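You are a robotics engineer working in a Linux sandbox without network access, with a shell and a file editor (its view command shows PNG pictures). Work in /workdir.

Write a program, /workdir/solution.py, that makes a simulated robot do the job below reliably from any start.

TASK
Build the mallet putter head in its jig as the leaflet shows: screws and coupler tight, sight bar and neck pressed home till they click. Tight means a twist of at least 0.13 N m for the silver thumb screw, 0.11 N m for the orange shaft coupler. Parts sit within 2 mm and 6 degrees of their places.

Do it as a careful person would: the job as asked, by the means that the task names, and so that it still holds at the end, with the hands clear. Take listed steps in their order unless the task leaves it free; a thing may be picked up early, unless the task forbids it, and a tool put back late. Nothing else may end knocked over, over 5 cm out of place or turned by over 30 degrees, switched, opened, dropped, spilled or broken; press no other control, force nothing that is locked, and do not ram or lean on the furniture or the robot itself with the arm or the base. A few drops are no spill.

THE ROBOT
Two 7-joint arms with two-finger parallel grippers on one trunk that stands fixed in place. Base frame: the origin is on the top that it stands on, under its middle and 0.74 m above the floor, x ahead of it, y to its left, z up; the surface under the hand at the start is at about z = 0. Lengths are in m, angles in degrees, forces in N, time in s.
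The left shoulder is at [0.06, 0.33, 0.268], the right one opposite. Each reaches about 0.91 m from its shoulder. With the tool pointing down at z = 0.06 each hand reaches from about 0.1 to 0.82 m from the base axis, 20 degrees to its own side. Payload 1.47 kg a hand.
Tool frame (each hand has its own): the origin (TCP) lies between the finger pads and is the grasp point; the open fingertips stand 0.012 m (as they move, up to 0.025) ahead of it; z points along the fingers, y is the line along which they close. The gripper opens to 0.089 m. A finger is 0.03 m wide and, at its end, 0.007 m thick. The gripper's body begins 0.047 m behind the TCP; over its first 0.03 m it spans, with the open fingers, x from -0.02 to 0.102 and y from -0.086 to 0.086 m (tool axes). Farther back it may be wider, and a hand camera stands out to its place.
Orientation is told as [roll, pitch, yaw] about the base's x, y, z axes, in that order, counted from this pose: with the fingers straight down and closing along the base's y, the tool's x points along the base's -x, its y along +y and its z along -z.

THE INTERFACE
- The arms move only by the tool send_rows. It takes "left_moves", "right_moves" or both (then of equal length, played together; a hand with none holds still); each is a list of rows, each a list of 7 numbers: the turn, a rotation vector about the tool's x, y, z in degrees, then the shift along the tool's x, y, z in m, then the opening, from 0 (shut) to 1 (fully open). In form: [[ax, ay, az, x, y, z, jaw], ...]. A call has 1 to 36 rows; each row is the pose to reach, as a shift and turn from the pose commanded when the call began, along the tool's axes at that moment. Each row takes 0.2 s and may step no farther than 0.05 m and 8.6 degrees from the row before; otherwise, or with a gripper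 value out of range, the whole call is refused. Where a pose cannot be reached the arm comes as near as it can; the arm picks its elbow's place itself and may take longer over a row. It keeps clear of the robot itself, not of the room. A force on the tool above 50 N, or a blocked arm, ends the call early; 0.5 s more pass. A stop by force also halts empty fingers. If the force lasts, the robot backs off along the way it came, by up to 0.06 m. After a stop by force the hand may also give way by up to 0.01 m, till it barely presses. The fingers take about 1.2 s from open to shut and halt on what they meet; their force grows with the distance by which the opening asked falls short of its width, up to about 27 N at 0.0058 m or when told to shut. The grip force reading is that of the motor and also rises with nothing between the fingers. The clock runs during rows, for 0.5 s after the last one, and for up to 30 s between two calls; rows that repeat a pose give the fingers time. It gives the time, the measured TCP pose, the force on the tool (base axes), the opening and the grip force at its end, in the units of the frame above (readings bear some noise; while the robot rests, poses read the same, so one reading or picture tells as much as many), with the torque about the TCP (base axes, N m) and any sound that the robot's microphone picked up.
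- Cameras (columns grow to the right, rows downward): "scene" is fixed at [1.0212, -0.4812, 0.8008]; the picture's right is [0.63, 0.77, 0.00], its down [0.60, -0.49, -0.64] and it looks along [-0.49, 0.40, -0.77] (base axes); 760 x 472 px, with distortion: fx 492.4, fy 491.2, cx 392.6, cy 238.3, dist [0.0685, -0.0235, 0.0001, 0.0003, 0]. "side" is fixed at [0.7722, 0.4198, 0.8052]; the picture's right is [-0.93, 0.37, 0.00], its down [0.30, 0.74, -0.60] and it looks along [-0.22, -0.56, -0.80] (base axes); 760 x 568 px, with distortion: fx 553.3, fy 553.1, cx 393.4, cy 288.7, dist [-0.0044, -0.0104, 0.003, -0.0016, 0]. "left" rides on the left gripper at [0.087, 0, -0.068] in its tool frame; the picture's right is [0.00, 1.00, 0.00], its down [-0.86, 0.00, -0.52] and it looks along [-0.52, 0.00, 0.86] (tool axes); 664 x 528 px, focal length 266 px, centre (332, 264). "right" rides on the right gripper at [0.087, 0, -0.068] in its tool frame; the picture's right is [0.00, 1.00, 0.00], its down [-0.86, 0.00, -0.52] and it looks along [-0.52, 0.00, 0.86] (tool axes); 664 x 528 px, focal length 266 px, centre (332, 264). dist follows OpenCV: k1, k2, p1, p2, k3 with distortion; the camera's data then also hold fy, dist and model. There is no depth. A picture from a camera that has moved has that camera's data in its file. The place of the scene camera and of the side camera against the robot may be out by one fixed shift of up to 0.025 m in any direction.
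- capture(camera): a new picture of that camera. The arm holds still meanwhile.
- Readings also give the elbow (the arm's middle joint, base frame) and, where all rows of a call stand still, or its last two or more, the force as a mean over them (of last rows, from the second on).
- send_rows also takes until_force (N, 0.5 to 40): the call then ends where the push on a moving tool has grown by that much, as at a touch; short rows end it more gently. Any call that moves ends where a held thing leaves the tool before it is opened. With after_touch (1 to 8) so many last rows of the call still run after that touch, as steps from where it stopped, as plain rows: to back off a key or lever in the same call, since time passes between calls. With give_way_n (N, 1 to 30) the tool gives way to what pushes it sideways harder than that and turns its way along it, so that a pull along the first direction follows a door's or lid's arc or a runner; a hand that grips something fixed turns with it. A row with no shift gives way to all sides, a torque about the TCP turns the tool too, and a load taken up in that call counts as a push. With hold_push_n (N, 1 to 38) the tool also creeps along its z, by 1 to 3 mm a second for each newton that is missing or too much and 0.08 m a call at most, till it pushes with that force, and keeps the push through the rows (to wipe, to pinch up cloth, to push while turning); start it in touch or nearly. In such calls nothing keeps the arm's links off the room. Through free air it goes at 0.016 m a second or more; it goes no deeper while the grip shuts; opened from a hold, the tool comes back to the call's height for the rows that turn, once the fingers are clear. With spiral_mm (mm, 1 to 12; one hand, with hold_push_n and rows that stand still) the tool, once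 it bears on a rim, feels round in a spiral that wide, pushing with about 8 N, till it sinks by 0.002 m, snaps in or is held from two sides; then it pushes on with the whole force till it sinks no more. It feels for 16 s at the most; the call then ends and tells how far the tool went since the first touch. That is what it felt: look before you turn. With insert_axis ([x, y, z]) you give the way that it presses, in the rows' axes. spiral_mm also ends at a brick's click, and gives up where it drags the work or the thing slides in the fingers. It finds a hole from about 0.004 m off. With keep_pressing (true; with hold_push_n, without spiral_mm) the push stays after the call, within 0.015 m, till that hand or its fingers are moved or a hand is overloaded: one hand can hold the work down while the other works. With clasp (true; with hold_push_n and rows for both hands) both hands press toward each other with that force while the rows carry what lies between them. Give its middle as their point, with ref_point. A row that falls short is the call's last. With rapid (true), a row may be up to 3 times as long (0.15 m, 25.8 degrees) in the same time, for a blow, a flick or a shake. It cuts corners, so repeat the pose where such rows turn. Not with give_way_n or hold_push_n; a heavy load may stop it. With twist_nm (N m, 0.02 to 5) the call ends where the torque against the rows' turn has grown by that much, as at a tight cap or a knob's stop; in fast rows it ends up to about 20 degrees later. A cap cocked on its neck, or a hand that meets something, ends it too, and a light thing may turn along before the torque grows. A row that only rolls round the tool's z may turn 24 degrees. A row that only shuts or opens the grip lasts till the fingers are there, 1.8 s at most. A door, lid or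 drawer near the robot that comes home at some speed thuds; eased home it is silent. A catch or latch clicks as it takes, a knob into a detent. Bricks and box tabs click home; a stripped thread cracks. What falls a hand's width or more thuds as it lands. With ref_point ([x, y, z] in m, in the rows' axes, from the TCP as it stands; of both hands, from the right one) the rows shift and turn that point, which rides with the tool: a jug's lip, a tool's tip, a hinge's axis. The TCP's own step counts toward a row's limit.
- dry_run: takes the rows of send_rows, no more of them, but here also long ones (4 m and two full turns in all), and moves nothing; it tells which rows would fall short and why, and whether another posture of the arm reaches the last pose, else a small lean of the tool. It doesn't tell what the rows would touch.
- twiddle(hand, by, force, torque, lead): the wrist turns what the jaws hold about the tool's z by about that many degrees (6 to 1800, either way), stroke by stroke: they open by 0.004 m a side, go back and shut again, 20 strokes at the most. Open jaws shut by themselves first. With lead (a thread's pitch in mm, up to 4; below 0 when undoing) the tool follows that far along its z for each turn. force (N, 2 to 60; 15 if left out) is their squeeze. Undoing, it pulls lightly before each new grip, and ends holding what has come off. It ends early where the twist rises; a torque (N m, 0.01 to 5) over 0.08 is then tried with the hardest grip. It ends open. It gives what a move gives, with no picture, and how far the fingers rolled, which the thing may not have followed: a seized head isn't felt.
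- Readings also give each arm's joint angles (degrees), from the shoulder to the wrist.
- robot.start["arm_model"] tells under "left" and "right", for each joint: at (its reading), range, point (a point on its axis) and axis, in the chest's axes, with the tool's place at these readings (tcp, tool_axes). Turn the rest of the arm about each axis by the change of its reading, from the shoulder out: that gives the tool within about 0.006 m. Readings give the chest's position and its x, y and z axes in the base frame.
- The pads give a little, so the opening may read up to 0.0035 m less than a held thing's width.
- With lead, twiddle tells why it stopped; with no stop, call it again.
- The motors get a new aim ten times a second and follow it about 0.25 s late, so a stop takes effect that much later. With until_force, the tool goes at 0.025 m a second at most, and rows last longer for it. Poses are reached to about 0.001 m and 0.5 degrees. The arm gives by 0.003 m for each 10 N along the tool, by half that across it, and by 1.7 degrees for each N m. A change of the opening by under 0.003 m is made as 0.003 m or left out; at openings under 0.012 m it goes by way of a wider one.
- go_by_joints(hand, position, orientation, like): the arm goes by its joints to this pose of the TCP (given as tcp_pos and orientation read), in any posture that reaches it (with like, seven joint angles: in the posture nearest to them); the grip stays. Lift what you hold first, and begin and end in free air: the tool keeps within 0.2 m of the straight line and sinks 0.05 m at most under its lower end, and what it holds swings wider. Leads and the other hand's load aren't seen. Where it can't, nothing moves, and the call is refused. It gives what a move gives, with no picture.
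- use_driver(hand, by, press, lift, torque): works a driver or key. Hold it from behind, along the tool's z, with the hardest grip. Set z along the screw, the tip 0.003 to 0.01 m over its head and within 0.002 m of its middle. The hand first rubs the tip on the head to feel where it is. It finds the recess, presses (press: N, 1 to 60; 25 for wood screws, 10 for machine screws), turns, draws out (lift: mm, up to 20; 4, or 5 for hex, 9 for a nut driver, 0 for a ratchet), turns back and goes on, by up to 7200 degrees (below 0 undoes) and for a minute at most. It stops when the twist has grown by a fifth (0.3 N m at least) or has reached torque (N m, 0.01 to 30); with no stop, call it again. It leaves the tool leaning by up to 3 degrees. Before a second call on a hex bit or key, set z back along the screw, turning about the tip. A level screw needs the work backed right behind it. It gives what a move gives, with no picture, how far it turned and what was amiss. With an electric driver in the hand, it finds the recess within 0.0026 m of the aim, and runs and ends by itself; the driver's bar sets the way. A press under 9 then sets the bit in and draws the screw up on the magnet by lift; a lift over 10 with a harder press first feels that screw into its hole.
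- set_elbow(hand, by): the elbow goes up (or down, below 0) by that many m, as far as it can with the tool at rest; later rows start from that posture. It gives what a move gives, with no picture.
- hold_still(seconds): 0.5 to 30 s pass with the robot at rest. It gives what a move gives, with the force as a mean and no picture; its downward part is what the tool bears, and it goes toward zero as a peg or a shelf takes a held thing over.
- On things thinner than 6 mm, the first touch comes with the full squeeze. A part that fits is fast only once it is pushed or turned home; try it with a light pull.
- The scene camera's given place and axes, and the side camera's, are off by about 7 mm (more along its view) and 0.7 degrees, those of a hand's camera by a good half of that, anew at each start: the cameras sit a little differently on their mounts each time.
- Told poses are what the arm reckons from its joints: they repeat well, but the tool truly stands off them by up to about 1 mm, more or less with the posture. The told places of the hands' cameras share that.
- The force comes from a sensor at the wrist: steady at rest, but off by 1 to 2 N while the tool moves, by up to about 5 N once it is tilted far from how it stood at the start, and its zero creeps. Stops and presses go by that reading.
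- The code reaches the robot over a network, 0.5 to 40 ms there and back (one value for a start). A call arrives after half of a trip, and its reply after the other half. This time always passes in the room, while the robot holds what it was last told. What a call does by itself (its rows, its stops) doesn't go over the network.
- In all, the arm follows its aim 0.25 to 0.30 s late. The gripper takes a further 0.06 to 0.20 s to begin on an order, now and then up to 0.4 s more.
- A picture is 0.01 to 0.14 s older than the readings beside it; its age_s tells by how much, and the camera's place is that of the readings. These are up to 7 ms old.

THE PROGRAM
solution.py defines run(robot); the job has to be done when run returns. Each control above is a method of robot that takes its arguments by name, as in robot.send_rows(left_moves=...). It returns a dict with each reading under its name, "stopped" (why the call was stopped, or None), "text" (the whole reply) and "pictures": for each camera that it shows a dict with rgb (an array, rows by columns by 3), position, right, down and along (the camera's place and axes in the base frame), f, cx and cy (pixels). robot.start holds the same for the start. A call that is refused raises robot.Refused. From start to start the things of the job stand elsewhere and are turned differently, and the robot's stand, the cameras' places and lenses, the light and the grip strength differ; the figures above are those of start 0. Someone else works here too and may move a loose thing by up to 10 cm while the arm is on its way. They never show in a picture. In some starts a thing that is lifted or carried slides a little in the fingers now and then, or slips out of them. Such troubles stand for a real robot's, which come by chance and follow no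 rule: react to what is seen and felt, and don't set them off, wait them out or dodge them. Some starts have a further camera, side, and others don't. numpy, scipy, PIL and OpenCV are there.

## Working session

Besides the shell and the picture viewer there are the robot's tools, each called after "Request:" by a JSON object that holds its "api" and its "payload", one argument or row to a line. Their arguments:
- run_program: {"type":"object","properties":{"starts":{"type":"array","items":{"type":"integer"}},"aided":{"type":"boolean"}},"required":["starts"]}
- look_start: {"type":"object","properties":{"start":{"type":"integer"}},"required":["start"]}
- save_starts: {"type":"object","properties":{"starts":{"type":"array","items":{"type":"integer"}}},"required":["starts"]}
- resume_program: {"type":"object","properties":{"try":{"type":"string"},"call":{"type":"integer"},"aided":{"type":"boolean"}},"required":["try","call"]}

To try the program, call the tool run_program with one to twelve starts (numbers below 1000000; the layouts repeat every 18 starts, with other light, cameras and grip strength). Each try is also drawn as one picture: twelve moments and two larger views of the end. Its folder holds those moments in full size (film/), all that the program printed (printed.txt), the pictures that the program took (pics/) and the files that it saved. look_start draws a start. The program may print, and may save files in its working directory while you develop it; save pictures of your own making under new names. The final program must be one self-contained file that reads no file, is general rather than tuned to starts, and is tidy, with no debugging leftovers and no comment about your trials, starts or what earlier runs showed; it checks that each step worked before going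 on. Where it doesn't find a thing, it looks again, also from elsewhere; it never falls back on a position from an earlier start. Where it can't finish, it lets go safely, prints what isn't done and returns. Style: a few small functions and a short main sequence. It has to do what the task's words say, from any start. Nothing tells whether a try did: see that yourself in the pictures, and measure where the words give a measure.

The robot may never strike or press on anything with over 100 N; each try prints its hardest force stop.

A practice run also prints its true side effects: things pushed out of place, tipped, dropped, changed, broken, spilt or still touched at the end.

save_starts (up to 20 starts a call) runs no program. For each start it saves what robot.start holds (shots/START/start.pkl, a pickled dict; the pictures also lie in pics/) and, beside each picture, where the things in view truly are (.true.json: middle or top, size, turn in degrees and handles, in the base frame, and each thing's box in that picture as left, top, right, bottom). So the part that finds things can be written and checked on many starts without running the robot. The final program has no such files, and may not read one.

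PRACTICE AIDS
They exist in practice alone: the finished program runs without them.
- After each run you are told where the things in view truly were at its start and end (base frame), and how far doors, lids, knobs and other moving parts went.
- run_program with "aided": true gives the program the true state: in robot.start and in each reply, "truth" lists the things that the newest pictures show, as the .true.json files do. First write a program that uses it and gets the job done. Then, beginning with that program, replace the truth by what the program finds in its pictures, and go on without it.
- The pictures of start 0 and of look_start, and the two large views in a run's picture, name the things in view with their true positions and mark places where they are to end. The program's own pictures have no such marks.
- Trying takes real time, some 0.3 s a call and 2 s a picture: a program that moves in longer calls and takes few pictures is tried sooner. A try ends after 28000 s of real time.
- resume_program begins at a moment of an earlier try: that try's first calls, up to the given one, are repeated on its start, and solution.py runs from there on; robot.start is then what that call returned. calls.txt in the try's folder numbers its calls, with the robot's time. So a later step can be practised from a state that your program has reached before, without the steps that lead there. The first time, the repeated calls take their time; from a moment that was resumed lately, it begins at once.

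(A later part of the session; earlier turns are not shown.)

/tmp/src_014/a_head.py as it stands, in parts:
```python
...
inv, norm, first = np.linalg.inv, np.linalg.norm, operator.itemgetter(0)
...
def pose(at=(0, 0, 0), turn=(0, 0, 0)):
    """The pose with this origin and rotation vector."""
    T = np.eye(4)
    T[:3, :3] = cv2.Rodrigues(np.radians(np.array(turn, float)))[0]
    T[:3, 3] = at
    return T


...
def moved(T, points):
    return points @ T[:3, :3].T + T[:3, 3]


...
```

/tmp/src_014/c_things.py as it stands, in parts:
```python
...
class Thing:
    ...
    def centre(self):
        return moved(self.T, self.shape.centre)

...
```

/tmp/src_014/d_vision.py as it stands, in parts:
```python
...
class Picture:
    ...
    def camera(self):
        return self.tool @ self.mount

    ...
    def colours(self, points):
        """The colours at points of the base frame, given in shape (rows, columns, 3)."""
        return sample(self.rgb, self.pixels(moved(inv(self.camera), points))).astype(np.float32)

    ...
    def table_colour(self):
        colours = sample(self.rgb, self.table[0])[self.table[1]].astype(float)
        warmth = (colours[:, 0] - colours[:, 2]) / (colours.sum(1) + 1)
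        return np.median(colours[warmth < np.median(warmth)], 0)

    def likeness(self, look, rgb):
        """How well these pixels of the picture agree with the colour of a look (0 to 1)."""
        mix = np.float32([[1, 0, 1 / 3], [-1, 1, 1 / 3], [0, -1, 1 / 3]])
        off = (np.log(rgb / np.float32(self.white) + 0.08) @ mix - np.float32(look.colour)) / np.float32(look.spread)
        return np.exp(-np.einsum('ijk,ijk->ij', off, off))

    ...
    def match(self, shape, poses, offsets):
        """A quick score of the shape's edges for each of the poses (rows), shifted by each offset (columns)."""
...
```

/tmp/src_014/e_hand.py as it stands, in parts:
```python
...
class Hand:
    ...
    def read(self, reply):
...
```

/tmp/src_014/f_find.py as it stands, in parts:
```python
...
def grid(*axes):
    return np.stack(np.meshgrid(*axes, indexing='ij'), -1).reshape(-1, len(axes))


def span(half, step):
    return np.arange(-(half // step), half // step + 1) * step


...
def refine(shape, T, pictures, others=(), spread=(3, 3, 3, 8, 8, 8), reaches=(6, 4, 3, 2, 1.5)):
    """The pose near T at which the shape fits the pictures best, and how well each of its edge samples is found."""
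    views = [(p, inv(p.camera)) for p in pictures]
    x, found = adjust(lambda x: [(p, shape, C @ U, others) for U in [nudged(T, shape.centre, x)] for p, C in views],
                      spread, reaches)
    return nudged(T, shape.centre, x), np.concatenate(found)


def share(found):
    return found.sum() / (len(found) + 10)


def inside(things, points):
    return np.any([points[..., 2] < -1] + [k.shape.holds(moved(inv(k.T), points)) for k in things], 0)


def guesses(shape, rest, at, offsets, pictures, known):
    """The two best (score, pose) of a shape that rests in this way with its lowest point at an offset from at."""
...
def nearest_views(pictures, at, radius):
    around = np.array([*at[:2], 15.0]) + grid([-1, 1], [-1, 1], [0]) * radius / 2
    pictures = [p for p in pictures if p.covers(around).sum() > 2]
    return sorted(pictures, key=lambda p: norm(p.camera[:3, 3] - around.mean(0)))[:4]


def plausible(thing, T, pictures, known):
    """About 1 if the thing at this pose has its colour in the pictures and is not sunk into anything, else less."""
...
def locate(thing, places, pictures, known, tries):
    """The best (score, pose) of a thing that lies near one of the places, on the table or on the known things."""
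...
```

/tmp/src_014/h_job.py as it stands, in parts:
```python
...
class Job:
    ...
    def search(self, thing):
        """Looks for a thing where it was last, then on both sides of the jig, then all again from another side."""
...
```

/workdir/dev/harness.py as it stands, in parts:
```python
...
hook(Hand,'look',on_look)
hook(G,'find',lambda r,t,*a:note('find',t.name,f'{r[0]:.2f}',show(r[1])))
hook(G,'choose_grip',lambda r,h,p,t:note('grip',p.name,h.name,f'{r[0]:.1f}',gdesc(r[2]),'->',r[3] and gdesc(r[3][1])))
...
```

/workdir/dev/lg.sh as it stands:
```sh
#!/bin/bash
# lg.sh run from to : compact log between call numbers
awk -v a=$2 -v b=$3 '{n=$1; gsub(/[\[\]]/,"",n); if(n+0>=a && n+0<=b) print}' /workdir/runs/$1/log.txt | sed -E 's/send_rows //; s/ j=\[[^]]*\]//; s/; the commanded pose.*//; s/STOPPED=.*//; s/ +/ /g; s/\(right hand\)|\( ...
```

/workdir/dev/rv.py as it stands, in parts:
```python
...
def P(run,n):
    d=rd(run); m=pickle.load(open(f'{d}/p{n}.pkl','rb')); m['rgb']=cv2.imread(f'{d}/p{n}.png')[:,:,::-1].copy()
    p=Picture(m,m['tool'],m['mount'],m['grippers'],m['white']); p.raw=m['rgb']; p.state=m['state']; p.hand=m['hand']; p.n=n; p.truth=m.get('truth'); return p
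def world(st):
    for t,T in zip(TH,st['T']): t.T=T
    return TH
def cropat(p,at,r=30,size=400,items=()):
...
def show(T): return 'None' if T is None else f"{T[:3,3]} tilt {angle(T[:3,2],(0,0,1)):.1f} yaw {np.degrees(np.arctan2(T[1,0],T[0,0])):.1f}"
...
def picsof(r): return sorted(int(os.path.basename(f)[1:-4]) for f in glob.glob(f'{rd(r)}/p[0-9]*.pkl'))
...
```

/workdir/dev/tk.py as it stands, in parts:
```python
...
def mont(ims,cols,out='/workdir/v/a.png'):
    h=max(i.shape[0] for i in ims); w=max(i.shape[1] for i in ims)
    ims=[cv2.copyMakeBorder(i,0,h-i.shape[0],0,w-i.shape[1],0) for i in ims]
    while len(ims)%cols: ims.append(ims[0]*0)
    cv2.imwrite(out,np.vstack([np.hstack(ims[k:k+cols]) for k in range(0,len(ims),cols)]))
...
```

View /workdir/v/a.png

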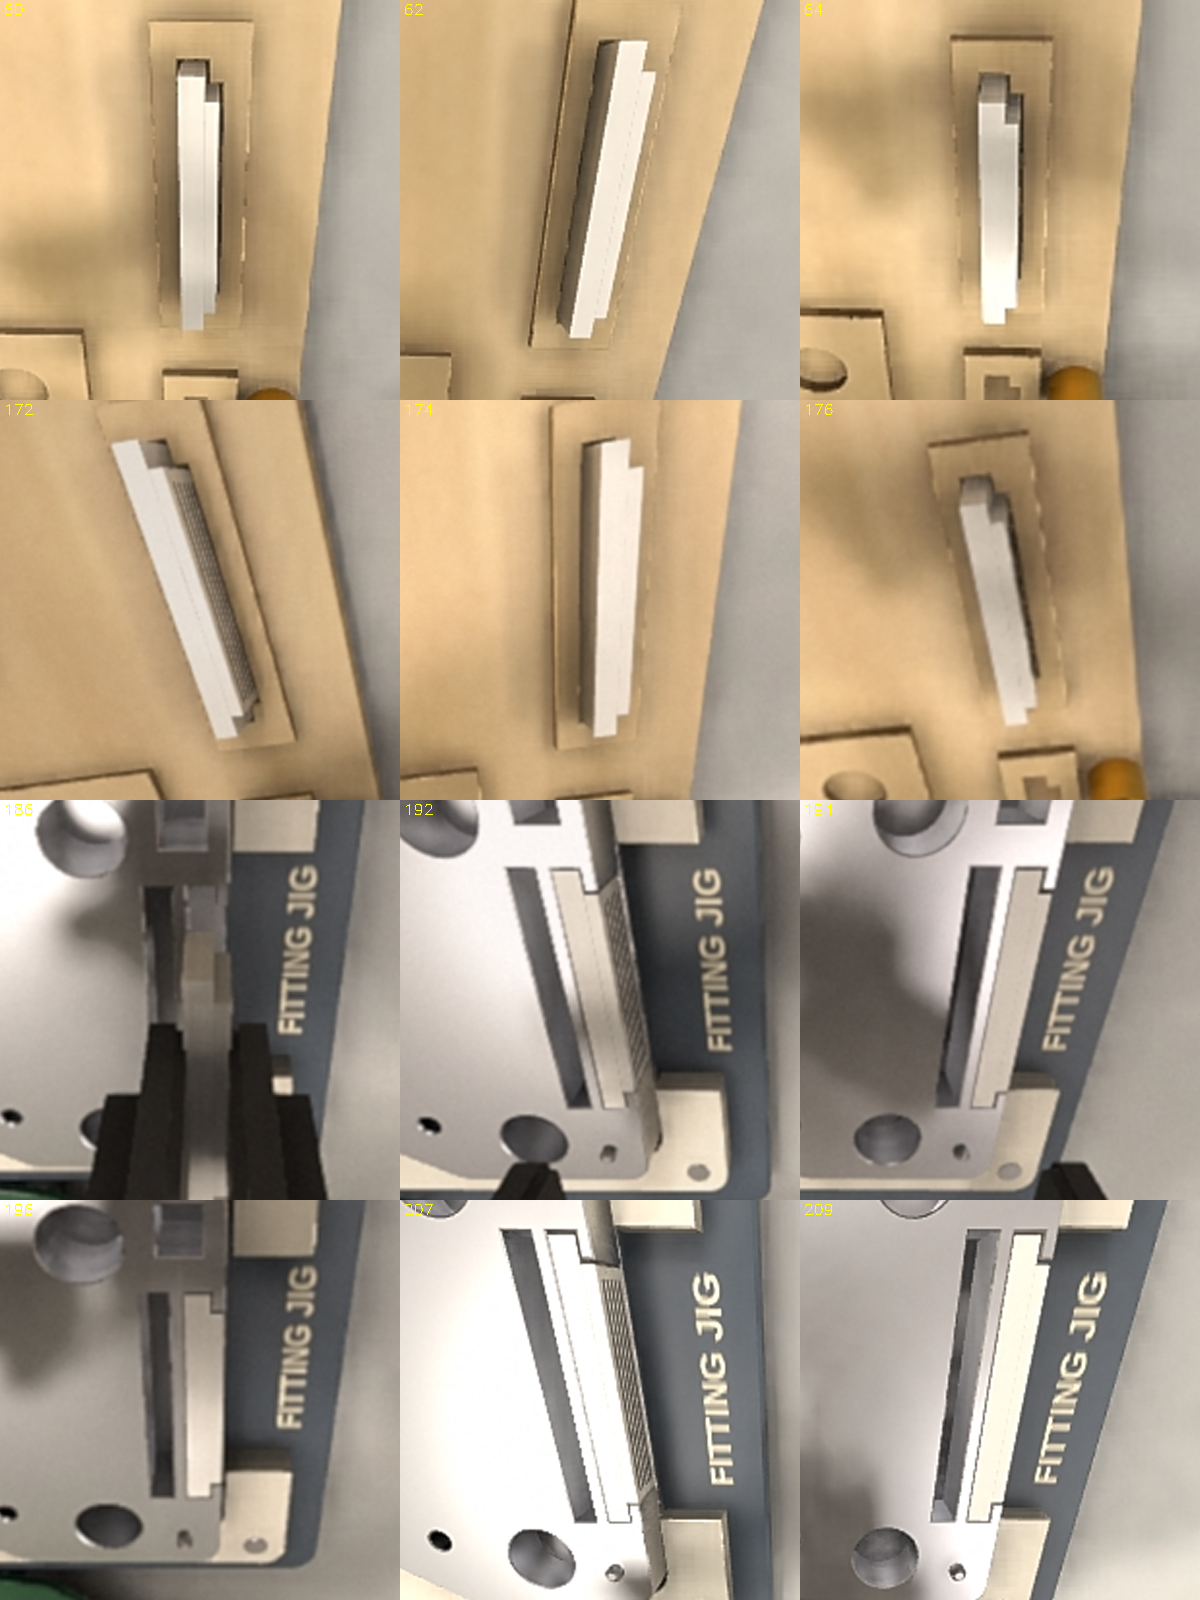

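```bash
cd /workdir; cat > /tmp/b.py <<'E'
import re,glob,numpy as np
for d in sorted(glob.glob('runs/014_*')):
    L=open(d+'/log.txt').read().split('\n'); print(d, [re.sub(r'.*\] \[(.*)\] tilt.*',r'\1',l) for l in L if 'calibrated' in l])
    out=[]; h='?'; last=None; cur=None
    for l in L:
        m=re.match(r'\s+\d+ t=\S+ (\w+) (\w) (.*?) p=\[(.*?)\]',l)
        if m: h=m[2]; last=m
        m=re.search(r'refine in line_up share (\S+).*\] \[(.*?)\] tilt',l)
        if m: cur=f"{h} z{float(m[2].split()[2]):.1f}"
        m=re.search(r'in_fingers (\w+ ?\w*) (\S+) slid',l)
        if m and cur and cur[-1]!=')': cur=f"{m[1][:6]}({cur}"+')'
        m=re.search(r'check .* (\S+) \[(.*?)\] \[',l)
        if m and cur: cur+=f" ck{float(m[2].split()[2]):.1f}"
        if "hold_push_n': 10" in l and cur: cur+=f" touch{float(last[4].split()[2]):.1f}"
        m=re.search(r'top at (\S+)',l)
        if m and cur: cur+=f"/{m[1]}"
        if 'CHECKPOINT placed' in l or 'FAILED' in l:
            if cur: out.append(cur)
            cur=None
    print('   '+'; '.join(out))
E
python3 /tmp/b.py
cat > /tmp/a.py <<'E'
exec(open('/workdir/dev/rv.py').read())
R='014_start22'
ps=[P(R,n) for n in (60,62,64)]; W=world(ps[0].state); ins=W[3]
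known=[t for t in W if t.T is not None and t is not ins]
T,found=refine(ins.shape,ins.T,ps,[(k.shape,k.T) for k in known]); print(show(T),share(found),plausible(ins,T,ps,known))
for p in ps: print(p.table_colour(),p.white,p.colours(moved(T,np.array([[[0,0,16.],[1,10,16],[0,-10,16]]]))))
for n in picsof(R)[:30]:
    p=P(R,n); print(n,p.hand,p.table_colour(),np.median(p.rgb[:350],(0,1)),p.rgb.mean())
E
timeout 200 python3 /tmp/a.py
```

```text
runs/014_start12 ['530.2  39.9  -0.1', '530.3  40.    0.1']
   face i(r z0.3) ck0.1/55.6; damper(l z-0.3) ck1.2/55.6; blue w(r z0.1) ck0.6/55.6; blue w(l z0.3) ck3.0/55.6; gold w(l z0.3) ck2.3/55.6; gold w(r z-0.0) ck1.9/55.6; crown(r z0.0) ck0.0; thumb (r z0.1); thumb (r z-0.2); sight (l z30.9); neck(l z0.4); ferrul(r z18.6) ck0.4; couple(r z17.6)
runs/014_start20 ['529.9  90.1  -0.1', '530.   90.2  -0.1']
   face i(r z-0.5) ck0.6/55.5; damper(l z-0.2) ck-0.4/55.5; blue w(r z-0.2) ck2.7/55.5; blue w(r z-0.2) ck0.1/55.5; gold w(r z-0.3) ck2.5/55.5; gold w(r z0.0) ck2.1/55.5; crown(r z-0.3) ck-0.7; thumb (r z-0.2); thumb (r z-0.4); sight (l z30.8); neck(l z0.4); ferrul(l z18.5) ck0.4; couple(r z17.9)
runs/014_start22 ['530.5 141.3   0.2', '530.  140.1   0. ']
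   face i(r z1.9) ck1.9 touch57.4
runs/014_start25 ['530.4 139.9   0.1', '530.3 139.8  -0. ']
   face i(l z0.2) ck-0.3/55.5; damper(r z0.4) ck2.2/55.5; blue w(r z0.1) ck2.8/55.5; blue w(r z0.3) ck0.5/55.5; gold w(r z0.2) ck2.5/55.5; gold w(r z0.1) ck2.6/55.5; crown(l z0.0) ck-0.2; thumb (r z0.2); thumb (r z0.3); sight (l z30.8); neck(l z0.4); ferrul(l z18.8) ck-0.1; couple(l z18.1)
runs/014_start26 ['529.7  40.5  -0.1', '529.8  39.8  -0. ']
   face i(r z-0.1) ck0.3/55.6; damper(r z-0.2) ck0.7/55.6; blue w(r z-0.3) ck0.5/55.6; blue w(r z-0.1) ck2.1/55.6; gold w(r z-0.3) ck0.0/55.6; gold w(r z0.0) ck-0.4/55.6; crown(r z-0.2) ck-0.4; thumb (r z-0.6); thumb (r z-0.5); sight (l z30.6)
runs/014_start28 ['530.  -59.7   0.1', '530.1 -59.8   0. ']
   face i(r z0.4) ck0.2/55.6; damper(r z0.1) ck4.7/55.6; blue w(r z0.2) ck2.6/55.6; blue w(r z0.2) ck2.6/55.6; gold w(r z0.3) ck2.8/55.6; gold w(r z0.1) ck2.2/55.6; crown(r z0.3) ck-0.1; thumb (r z0.1); thumb (r z0.2); sight (r z30.9); neck(l z0.1); ferrul(r z18.2) ck2.0; couple(r z17.8)
runs/014_start31 ['530.2  89.7   0. ', '530.1  89.9  -0.1']
   face i(r z0.3) ck0.2/55.5; damper(r z0.1) ck1.9/55.5; blue w(r z0.2) ck2.4/55.5; blue w(r z-0.0) ck1.5/55.5; gold w(r z0.3) ck2.6/55.5; gold w(r z0.0) ck2.4/55.5; crown(l z0.0) ck-0.2; thumb (r z0.2); thumb (r z-0.0); sight (l z30.9); neck(l z0.2); ferrul(l z18.7) ck0.7; couple(r z17.7)
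runs/014_start32 ['530.  -10.1   0. ', '530.1  -9.8  -0.1']
   face i(r z0.0) ck0.1/55.5; damper(r z-0.1) ck1.3/55.5; blue w(l z0.3) ck-0.7/55.5
runs/014_start34 ['530.3  -9.9   0.1', '529.1 -10.   -0. ']
   face i(r z0.2) ck0.2/55.6; damper(r z0.1) ck0.5/55.6; blue w(r z0.0) ck2.5/55.6; blue w(r z0.2) ck-0.3/55.6; gold w(r z-0.3) ck0.2/55.6; gold w(r z-0.2) ck2.8/55.6; crown(r z-0.3) ck-0.7; thumb (r z0.3); thumb (r z0.4); sight (r z31.1); sight (r z31.0); sight (r z31.3); sight (l z31.1); neck(l z-0.2); ferrul(l z18.5) ck0.5; couple(r z18.1)
runs/014_start35 ['480.1  38.9   0. ', '479.8  40.3   0.1']
   face i(l z0.1) ck-0.5/55.6; damper(r z0.3) ck14.1; damper(l z-0.0) ck6.9 touch63.9; damper(l z-0.3) ck1.2/55.6; blue w(r z0.0) ck2.3/55.6; blue w(l z0.1) ck2.5/55.6; gold w(r z0.2) ck0.4/55.6; gold w(r z-0.0) ck2.8/55.6; crown(r z-0.1) ck-0.2; thumb (r z-0.1); thumb (r z-0.1); sight (l z30.6); neck(l z0.1); ferrul(l z18.9) ck0.7; couple(r z18.0)
[611.67 -79.64  12.34] tilt 0.7 yaw -2.2 0.6112798330965835 1.0916163921356201
[200. 194. 181.] [226. 219. 206.] [[[219. 208. 192.]
  [233. 222. 205.]
  [230. 218. 202.]]]
[191. 185. 173.] [226. 219. 206.] [[[245. 234. 218.]
  [247. 236. 218.]
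  [244. 233. 217.]]]
[197. 191. 179.] [226. 219. 206.] [[[233. 222. 205.]
  [213. 203. 187.]
  [254. 254. 240.]]]
6 right [188. 178. 167.] [178. 161. 140.] 139.3871679901424
8 right [176. 167. 157.] [170. 147. 122.] 128.25676855147864
10 right [187. 177. 167.] [173. 160. 147.] 137.77941310697335
12 right [195. 185. 175.] [181. 167. 154.] 140.03148008701473
14 right [190. 180. 170.] [169. 157. 140.] 128.21929098971646
16 right [168. 160. 150.] [167. 151. 128.] 126.81410015060241
18 right [175. 167. 157.] [174. 150. 118.] 130.3704381921626
20 right [187. 177. 166.] [172. 157. 133.] 133.87906930753317
22 right [185. 176. 165.] [191. 168. 127.] 145.18899556559572
24 right [179. 170. 159.] [188. 168. 146.] 147.92686560636486
26 right [178. 169. 159.] [175. 152. 123.] 133.85387002555677
28 right [185. 176. 165.] [174. 160. 146.] 142.39938446969697
30 right [181. 172. 163.] [183. 166. 155.] 148.3072640942558
33 left [226. 219. 206.] [222. 205. 188.] 162.4682850721066
35 left [202. 196. 185.] [203. 184. 163.] 153.00574932304977
37 left [227. 220. 208.] [232. 216. 201.] 179.00703857095047
39 left [233. 225. 213.] [234. 221. 203.] 174.41188047645127
41 left [227. 219. 209.] [228. 212. 195.] 167.42543374254595
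43 left [222. 216. 205.] [226. 209. 190.] 173.24401583607155
45 left [205. 199. 188.] [209. 192. 166.] 160.20344255811122
47 left [214. 207. 196.] [212. 199. 180.] 160.71110863910187
49 left [229. 221. 208.] [228. 210. 171.] 170.9831979432883
51 left [254. 248. 234.] [247. 235. 218.] 195.4058497246562
53 left [254. 247. 234.] [244. 231. 215.] 189.2610061457953
55 left [245. 237. 225.] [234. 225. 211.] 189.4563975599367
57 left [236. 228. 216.] [221. 207. 196.] 174.97791830199586
60 left [200. 194. 181.] [208. 193. 153.] 156.16572920469758
62 left [191. 185. 173.] [202. 183. 147.] 153.6644941508458
64 left [197. 191. 179.] [203. 190. 154.] 150.61464703511012
68 right [179. 171. 161.] [180. 158. 129.] 137.43454024431057
```

```bash
cd /workdir; awk '{n=$1; gsub(/[\[\]]/,"",n); if(n+0>=58 && n+0<=64 || n+0>=171 && n+0<=176|| n+0>=81 && n+0<=87) print}' runs/014_start22/log.txt | cut -c1-260
cat > /tmp/a.py <<'E'
exec(open('/workdir/dev/rv.py').read())
R='014_start22'
ims=[]
for ns in (60,62,64),(83,85,87),(172,174,176):
  ps=[P(R,n) for n in ns]; W=world(ps[0].state); ins=W[3]
  known=[t for t in W if t.T is not None and t is not ins]
  T0=pose((611.7,-81,9),(0,0,-2))
  for p in ps:
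    T,found=refine(ins.shape,T0,[p],[(k.shape,k.T) for k in known],spread=(3,3,.01,.1,.1,1)); print(p.n,show(T),share(found),p.camera[:3,3])
    B,found=refine(W[1].shape,W[1].T,[p],spread=(3,3,3,.1,.1,1)); print('   board',show(B),share(found))
    ims.append(cropat(p,(613,-80,17),60,450,[(ins.shape,T0),(W[1].shape,pose((555.3,-124,0),(0,0,-2)))]))
mont(ims,3)
print([t for t in ps[0].truth if 'insert' in str(t) or 'board' in str(t)])
E
timeout 200 python3 /tmp/a.py
```

```text
  58 t=98.0 send_rows l  p=[500.1 509.7 300.1] o=[  0.   -0.1 -90. ] F=[-0.1 -0.2  0.3] M=[0.01, 0.0, 0.01] w=88.8/0.0 j=[-15   0  -7 105   0  74  67] 
[58] CHECKPOINT setup t 98.0 real 226 cpu 41
[58] grip face insert left 0.4 w8+8 tilt0 at[ 1.5  0.  33.6] final=True -> None
  59 t=102.5 send_rows l  p=[ 612.3 -114.9   71.6] o=[  0.1   0.1 -91.8] F=[0.  0.  0.3] M=[0.0, 0.0, 0.01] w=88.8/0.0 j=[ 33  63  13  46 -12  71 131] 
  61 t=103.8 send_rows l  p=[ 567.3 -148.8   73.6] o=[ -0.2   0.1 -91.8] F=[ 0.1 -0.1  0.1] M=[0.01, 0.02, -0.01] w=88.8/0.1 j=[ 36  58  13  54 -12  68 136] 
  63 t=105.1 send_rows l  p=[615.3 -79.9  73. ] o=[ -0.2   0.  -91.8] F=[ 0.1 -0.3  0.8] M=[0.03, 0.03, 0.0] w=88.8/0.1 j=[ 28  56  14  58 -13  66 130] 
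[64] locate face insert 0.58 [613.2 -77.5  12.1] tilt 12.2 yaw 180.0 moved [-2.2  0.6  1.8]
[64] FAILED Failed('the face insert is no longer where it was')
  81 t=136.4 send_rows r  p=[ 499.9 -229.   300.1] o=[ 0.   0.1 90. ] F=[0.3 0.7 0.2] M=[-0.11, 0.03, -0.01] w=88.8/0.0 j=[  0  -5  11 111   1  74 102] 
[81] grip face insert left 0.4 w8+8 tilt0 at[ 1.5  0.  33.6] final=True -> None
  82 t=140.8 send_rows l  p=[ 612.6 -115.2   73.6] o=[  0.    0.1 -91.7] F=[0.4 0.1 0.5] M=[-0.02, 0.06, 0.01] w=88.8/0.0 j=[ 33  63  13  45 -13  72 131] 
  84 t=142.1 send_rows l  p=[ 566.9 -149.    74.2] o=[  0.1   0.1 -91.7] F=[ 0.2 -0.1  0.5] M=[0.0, 0.04, 0.0] w=88.8/0.0 j=[ 36  58  13  54 -12  68 136] 
  86 t=143.4 send_rows l  p=[614.3 -80.5  73.7] o=[  0.    0.1 -91.7] F=[-0.2  0.2  0.2] M=[-0.04, -0.02, 0.0] w=88.8/0.1 j=[ 27  56  16  59 -14  66 131] 
[87] locate face insert 0.72 [613.8 -74.6  11.1] tilt 4.6 yaw 179.6 moved [-1.8  5.1  0.1]
[87] FAILED Failed('the face insert is no longer where it was')
  171 t=290.8 send_rows r  p=[ 649.9 -157.9   80.5] o=[   0.    -0.2 -100.2] F=[ 0.1  0.8 -0.2] M=[-0.13, 0.02, 0.0] w=88.8/0.1 j=[-15  45  42  88 -34  59 -43] 
  173 t=292.2 send_rows r  p=[ 560.4 -141.7   80.6] o=[   0.    -0.2 -100.2] F=[ 0.2  0.8 -0.2] M=[-0.12, 0.03, 0.0] w=88.8/0.1 j=[-21  32  47 110 -30  50 -38] 
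  175 t=293.6 send_rows r  p=[617.9 -80.5  80.6] o=[  -0.1    0.  -100.3] F=[ 0.2  0.5 -0.3] M=[-0.09, 0.02, 0.0] w=88.8/0.0 j=[ -7  44  42  89 -33  59 -36] 
[176] locate face insert 1.18 [611.9 -80.   10.4] tilt 1.7 yaw -1.9 moved [-4.2  0.8 -7.6]
[176] way up [612.1 -79.9  10.4] tilt 0.0 yaw -1.9
[176] grip face insert right 0.4 w8+8 tilt0 at[ 1.5  0.  33.6] final=True -> None
60 [611.31 -80.34   9.  ] tilt 0.0 yaw -2.0 0.7121253310735296 [618.55 -26.48 145.31]
   board [ 554.91 -123.28    0.18] tilt 0.3 yaw -2.0 0.5330711152150968
62 [611.34 -80.36   9.  ] tilt 0.0 yaw -2.1 0.6696105468640661 [573.94 -60.4  147.29]
   board [ 554.92 -123.29   -0.32] tilt 0.3 yaw -1.9 0.5646950322784955
64 [611.54 -80.58   9.  ] tilt 0.0 yaw -2.4 0.7089085967262787 [621.94   8.63 146.54]
   board [ 555.15 -123.42   -0.14] tilt 0.3 yaw -2.0 0.481729886379862
83 [611.36 -80.19   9.  ] tilt 0.0 yaw -2.1 0.7183604551002479 [618.83 -26.78 147.31]
   board [ 554.91 -123.37   -0.  ] tilt 0.3 yaw -2.0 0.5329437986239696
85 [611.43 -80.43   9.  ] tilt 0.0 yaw -2.0 0.6381379369453707 [573.   -60.57 147.91]
   board [ 554.99 -123.34   -0.14] tilt 0.3 yaw -1.9 0.5646655662732823
87 [611.56 -80.55   9.  ] tilt 0.0 yaw -2.1 0.7235185720701931 [620.53   7.92 147.41]
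   board [ 555.12 -123.25   -0.08] tilt 0.3 yaw -2.0 0.516255132636005
172 [612.02 -79.89   9.  ] tilt 0.0 yaw -2.0 0.4371252071625646 [666.07 -69.46 147.41]
   board [ 556.3  -123.04    1.2 ] tilt 0.2 yaw -2.2 0.5315302723645959
174 [612.56 -79.68   9.  ] tilt 0.0 yaw -2.0 0.5406648689733239 [576.57 -53.26 147.51]
   board [ 555.91 -122.79    0.66] tilt 0.3 yaw -1.8 0.5106379116867266
176 [612.   -80.54   9.  ] tilt 0.0 yaw -1.9 0.45531394543506465 [634.3    7.66 147.82]
   board [ 556.19 -122.79    1.07] tilt 0.3 yaw -2.0 0.4806187746132903
[{'name': 'white face insert', 'centre': [0.613, -0.081, 0.017], 'size': [0.058, 0.008, 0.016], 'yaw': 88.0, 'tilt': 0, 'foot_top_z': [0.009, 0.025]}, {'name': 'putter weight board', 'centre': [0.555, -0.124, 0.008], 'size': [0.27, 0.17, 0.016], 'yaw': 88.0, 'tilt': 0, 'foot_top_z': [0.0, 0.016]}]
```

```bash
cd /workdir; cat > /tmp/a.py <<'E'
exec(open('/workdir/dev/rv.py').read())
R='014_start22'
_fit=fit
def fit(thing,T,*a,**k):
    r=_fit(thing,T,*a,**k); print('  ',show(T),'->',f'{r[0]:.2f}',show(r[1])); return r
for ns in (60,62,64),(83,85,87):
  ps=[P(R,n) for n in ns]; W=world(ps[0].state); ins=W[3]
  known=[t for t in W if t.T is not None and t is not ins]
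  print(len(nearest_views(ps,ins.centre,ins.shape.radius)))
  print(locate(ins,[ins.centre],ps,known,10)[0])
  fit(ins,ins.T,ps,known,reaches=(6, 6, 4, 4, 3, 2, 1.5))
  fit(ins,pose((611.7,-81,9),(0,0,-2)),ps,known,reaches=(6, 6, 4, 4, 3, 2, 1.5))
  fit(ins,pose((611.7,-81,9),(0,0,-2)),ps,known,reaches=(3, 2, 1.5))
  for rest in ins.rests[:1]:
    around=span(12,2); offsets=grid(around,around,np.arange(0,19,4.5))
    for s,T in guesses(ins.shape,rest,(*ins.centre[:2],0),offsets,ps,known): print('guess',s,show(T),plausible(ins,T,ps,known))
E
timeout 200 python3 /tmp/a.py
```

```text
3
   [608.31 -77.11  20.63] tilt 90.0 yaw -91.5 -> 0.20 [608.36 -78.66  18.94] tilt 93.4 yaw -102.9
   [624.29 -78.3   18.92] tilt 90.0 yaw 88.5 -> 0.34 [624.19 -79.61  15.94] tilt 86.1 yaw 70.6
   [613.83 -75.65  12.01] tilt 15.0 yaw 179.3 -> 0.58 [613.22 -77.48  12.09] tilt 12.2 yaw 180.0
   [608.3  -77.99  18.92] tilt 90.0 yaw 89.3 -> 0.28 [608.43 -78.7   18.9 ] tilt 93.0 yaw 78.1
   [610.85 -81.6   12.01] tilt 15.0 yaw -1.5 -> 0.29 [611.38 -82.42  10.11] tilt 8.3 yaw -2.2
   [610.8  -81.67   9.  ] tilt 0.0 yaw -1.5 -> 0.34 [611.68 -80.54   9.  ] tilt 1.2 yaw -2.2
   [613.56 -85.93  12.01] tilt 15.0 yaw 173.7 -> 0.28 [614.58 -85.52   9.21] tilt 2.0 yaw 177.6
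   [613.79 -83.87   9.  ] tilt 0.0 yaw 173.7 -> 0.30 [614.64 -85.29   9.12] tilt 1.8 yaw 177.8
   [610.75 -81.74   7.51] tilt 15.0 yaw -1.5 -> 0.11 [611.14 -82.16   7.66] tilt 11.8 yaw -1.9
   [602.3 -83.5  14.5] tilt 90.0 yaw -1.5 -> 0.08 [602.38 -83.16  13.53] tilt 87.1 yaw -18.9
0.5832859760901477
   [613.03 -79.6   10.15] tilt 1.7 yaw -1.8 -> 0.37 [611.73 -80.41   9.02] tilt 1.3 yaw -2.2
   [611.7 -81.    9. ] tilt 0.0 yaw -2.0 -> 0.35 [611.7  -80.54   9.  ] tilt 1.3 yaw -2.2
   [611.7 -81.    9. ] tilt 0.0 yaw -2.0 -> 0.39 [611.73 -80.54   8.99] tilt 1.4 yaw -2.2
guess 0.4887363834422658 [610.8  -81.67   9.  ] tilt 0.0 yaw -1.5 0.3367566549190128
guess 0.41843137254901963 [613.79 -83.87   9.  ] tilt 0.0 yaw 173.7 0.27935675413038896
3
   [610.67 -78.22  13.5 ] tilt 0.0 yaw -1.5 -> 0.40 [611.71 -80.46   9.29] tilt 1.2 yaw -2.2
   [613.67 -76.28  13.5 ] tilt 0.0 yaw 179.3 -> 0.72 [613.79 -74.55  11.06] tilt 4.6 yaw 179.6
   [608.18 -77.66  20.63] tilt 90.0 yaw -91.5 -> 0.26 [608.46 -78.67  18.92] tilt 92.6 yaw -100.5
   [618.17 -75.97  20.63] tilt 90.0 yaw -90.7 -> 0.30 [618.48 -78.97  19.13] tilt 89.6 yaw -92.8
   [613.69 -76.21  12.01] tilt 15.0 yaw 179.3 -> 0.53 [613.66 -78.69  11.05] tilt 6.7 yaw -179.9
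   [624.15 -76.85  18.92] tilt 90.0 yaw 88.5 -> 0.24 [624.32 -78.33  15.44] tilt 86.7 yaw 74.3
   [610.72 -82.15  12.01] tilt 15.0 yaw -1.5 -> 0.29 [611.44 -81.93   9.97] tilt 7.9 yaw -2.1
   [608.16 -76.54  18.92] tilt 90.0 yaw 89.3 -> 0.19 [608.39 -77.8   16.45] tilt 93.0 yaw 75.6
   [613.43 -84.48  12.01] tilt 15.0 yaw 173.7 -> 0.40 [614.87 -84.91   9.38] tilt 2.6 yaw 177.7
   [610.61 -82.29   7.51] tilt 15.0 yaw -1.5 -> 0.13 [611.37 -81.32   8.04] tilt 5.3 yaw -2.3
0.7240037937114594
   [612.85 -80.12  10.9 ] tilt 1.4 yaw -1.7 -> 0.40 [611.74 -80.48   9.23] tilt 1.3 yaw -2.2
   [611.7 -81.    9. ] tilt 0.0 yaw -2.0 -> 0.40 [611.71 -80.51   9.19] tilt 1.3 yaw -2.2
   [611.7 -81.    9. ] tilt 0.0 yaw -2.0 -> 0.40 [611.71 -80.5    9.2 ] tilt 1.2 yaw -2.2
guess 0.457276688453159 [610.67 -78.22  13.5 ] tilt 0.0 yaw -1.5 1.0773385763168335
guess 0.4097167755991285 [613.67 -76.28  13.5 ] tilt 0.0 yaw 179.3 1.0746933221817017
```

```bash
cd /workdir; cat > /tmp/a.py <<'E'
exec(open('/workdir/dev/rv.py').read())
R='014_start22'
ps=[P(R,n) for n in (60,62,64)]; W=world(ps[0].state); ins=W[3]
known=[t for t in W if t.T is not None and t is not ins]
T=pose((611.7,-80.5,9),(0,0,-2)); thing=ins
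skin = moved(T, thing.shape.skin[::len(thing.shape.skin) // 200 + 1])
inner = 0.7 * skin + 0.3 * moved(T, thing.shape.centre)
print([p.likeness(thing.look, p.colours(inner[None])).mean() for p in ps])
s=inside(known, skin[:, None] + 3 * np.array([X, Y, Z, -X, -Y, -Z])).all(1); print(s.mean(), inside(known,inner).mean())
print(moved(inv(W[1].T),skin[s])); print(show(W[1].T))
E
timeout 200 python3 /tmp/a.py
```

```text
[np.float32(0.84463793), np.float32(0.6542059), np.float32(0.79714143)]
0.1164021164021164 0.0
[[58.8  22.18  8.25]
 [58.81 34.18  8.22]
 [58.81 46.18  8.19]
 [58.82 58.18  8.17]
 [51.67 73.18  8.02]
 [51.67 67.18  8.03]
 [51.67 61.18  8.04]
 [51.66 55.18  8.06]
 [51.66 49.18  8.07]
 [51.66 43.18  8.09]
 [51.66 37.18  8.1 ]
 [51.66 31.18  8.11]
 [51.65 25.18  8.13]
 [51.65 19.18  8.14]
 [59.45 22.28  8.09]
 [59.46 28.28  8.08]
 [59.46 34.28  8.07]
 [59.46 40.28  8.05]
 [59.46 46.28  8.04]
 [59.46 52.28  8.03]
 [59.47 58.28  8.01]
 [59.47 64.28  8.  ]]
[ 556.18 -123.02    0.66] tilt 0.3 yaw -2.0
```

```bash
cd /workdir; dev/lg.sh 014_start32 0 345 170 | grep -v '^ *[0-9]* t=' | grep -E 'find|locate|FAILED|placed|grip'; cat > /tmp/a.py <<'E'
exec(open('/workdir/dev/rv.py').read())
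R='014_start32'
ps=[P(R,n) for n in (18,20,22,24,26,28)]
mont([cv2.resize(p.raw[:,:,::-1],None,fx=.7,fy=.7,interpolation=cv2.INTER_AREA) for p in ps],3)
E
timeout 200 python3 /tmp/a.py
```

```text
[8] find jig 1.53 [529.8 -9.6 -0.3] tilt 0.1 yaw -0.0
[30] find weight board 1.41 [ 552.5 -268.3 -0.2] tilt 0.1 yaw -2.2
[30] find crown 1.57 [ 553.1 -177.4 15.7] tilt 3.3 yaw 86.3
[30] find damper 1.55 [ 605. -315.5 8.8] tilt 2.5 yaw 178.1
[30] find blue weight 1.59 [ 456.5 -391.4 7.4] tilt 86.7 yaw 176.3
[30] find blue weight 0.39 [ 463.6 -396. 16. ] tilt 88.9 yaw 175.6
[30] find gold weight 1.45 [ 477.4 -358.5 9. ] tilt 3.9 yaw -24.7
[30] find gold weight 1.26 [ 576.4 -382.3 8.9] tilt 1.8 yaw 61.4
[30] find face insert 1.28 [ 524.8 -404.7 8.6] tilt 18.9 yaw 26.4
[35] find jig 1.36 [530.3 -10.7 -1. ] tilt 0.5 yaw -0.2
[57] find neck board 1.52 [553.6 205.2 -0.5] tilt 0.2 yaw -1.5
[57] find neck 1.28 [513.4 206.1 11.3] tilt 0.3 yaw 0.1
[57] find ferrule 1.16 [554.9 143.9 9.4] tilt 0.2 yaw -12.7
[57] find coupler 1.65 [578.6 247.6 18.7] tilt 89.4 yaw -34.3
[57] find sight bar 1.45 [625.6 167.2 8.7] tilt 0.4 yaw 175.7
[57] find thumb screw 1.33 [656.8 338.5 1.2] tilt 65.1 yaw 125.1
[57] find thumb screw 1.18 [614.8 113.6 20.9] tilt 96.5 yaw 3.9
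[72] find blue weight 0.48 [ 551.4 -295.2 22.8] tilt 95.3 yaw -121.2
[86] find blue weight 0.36 [ 447.5 -397. 16.7] tilt 92.0 yaw -169.5
[101] find blue weight 0.00 None
[116] find blue weight 0.34 [ 448.7 -375.7 16.7] tilt 86.7 yaw -7.7
[130] find blue weight 0.27 [ 452.1 -377.4 21.6] tilt 93.2 yaw 178.1
[145] find blue weight 0.15 [599.4 -75.5 17.3] tilt 90.2 yaw -148.6
[146] grip face insert right 1.5 w8+8 tilt6 at[ 1.5 2.2 33.5] final=True -> None
[152] locate face insert 1.28 [ 525. -404.7 8.2] tilt 19.4 yaw 26.0 moved [ 0.1 -0.1 -0.4]
[152] grip face insert right 1.6 w8+8 tilt6 at[ 1.5 2.2 33.5] final=True -> None
[176] CHECKPOINT placed face insert t 259.8 real 535 cpu 61
[176] grip damper right 0.4 w5+8 tilt0 at[ 0. 0. 33.4] final=True -> None
[182] locate damper 1.61 [ 606.4 -315. 8.8] tilt 2.0 yaw 177.6 moved [0.8 0.6 0. ]
[182] grip damper right 0.4 w5+8 tilt0 at[ 0. 0. 33.4] final=True -> None
[206] CHECKPOINT placed damper t 304.0 real 611 cpu 63
[206] grip blue weight right 8.2 w16+8 tilt90 at[-20.8 0. 25.5] final=False -> w16+8 tilt0 at[ 0. 0. 33.8] final=True
[212] locate blue weight 1.40 [ 456.3 -391.6 6.9] tilt 85.5 yaw -173.9 moved [-0.1 -0. -0.3]
[212] grip blue weight right 8.2 w16+8 tilt90 at[-20.8 0. 25.5] final=False -> w16+8 tilt0 at[ 0. 0. 33.8] final=True
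[252] CHECKPOINT placed blue weight t 377.1 real 734 cpu 67
[267] find blue weight 0.53 [ 554.6 -286.9 11.3] tilt 1.4 yaw 111.3
[281] find blue weight 0.46 [499.6 -28. 31.1] tilt 2.9 yaw 74.4
[296] find blue weight 0.28 [506. -27.6 28.7] tilt 1.7 yaw -0.1
[311] find blue weight 0.84 [ 549.7 -283.5 20.5] tilt 89.8 yaw -51.1
[325] find blue weight 0.67 [ 556.4 -273.6 18.6] tilt 88.3 yaw -87.3
[340] find blue weight 0.23 [507.6 -16.1 31.7] tilt 1.8 yaw -26.0
[340] FAILED Lost('the blue weight cannot be found')
```

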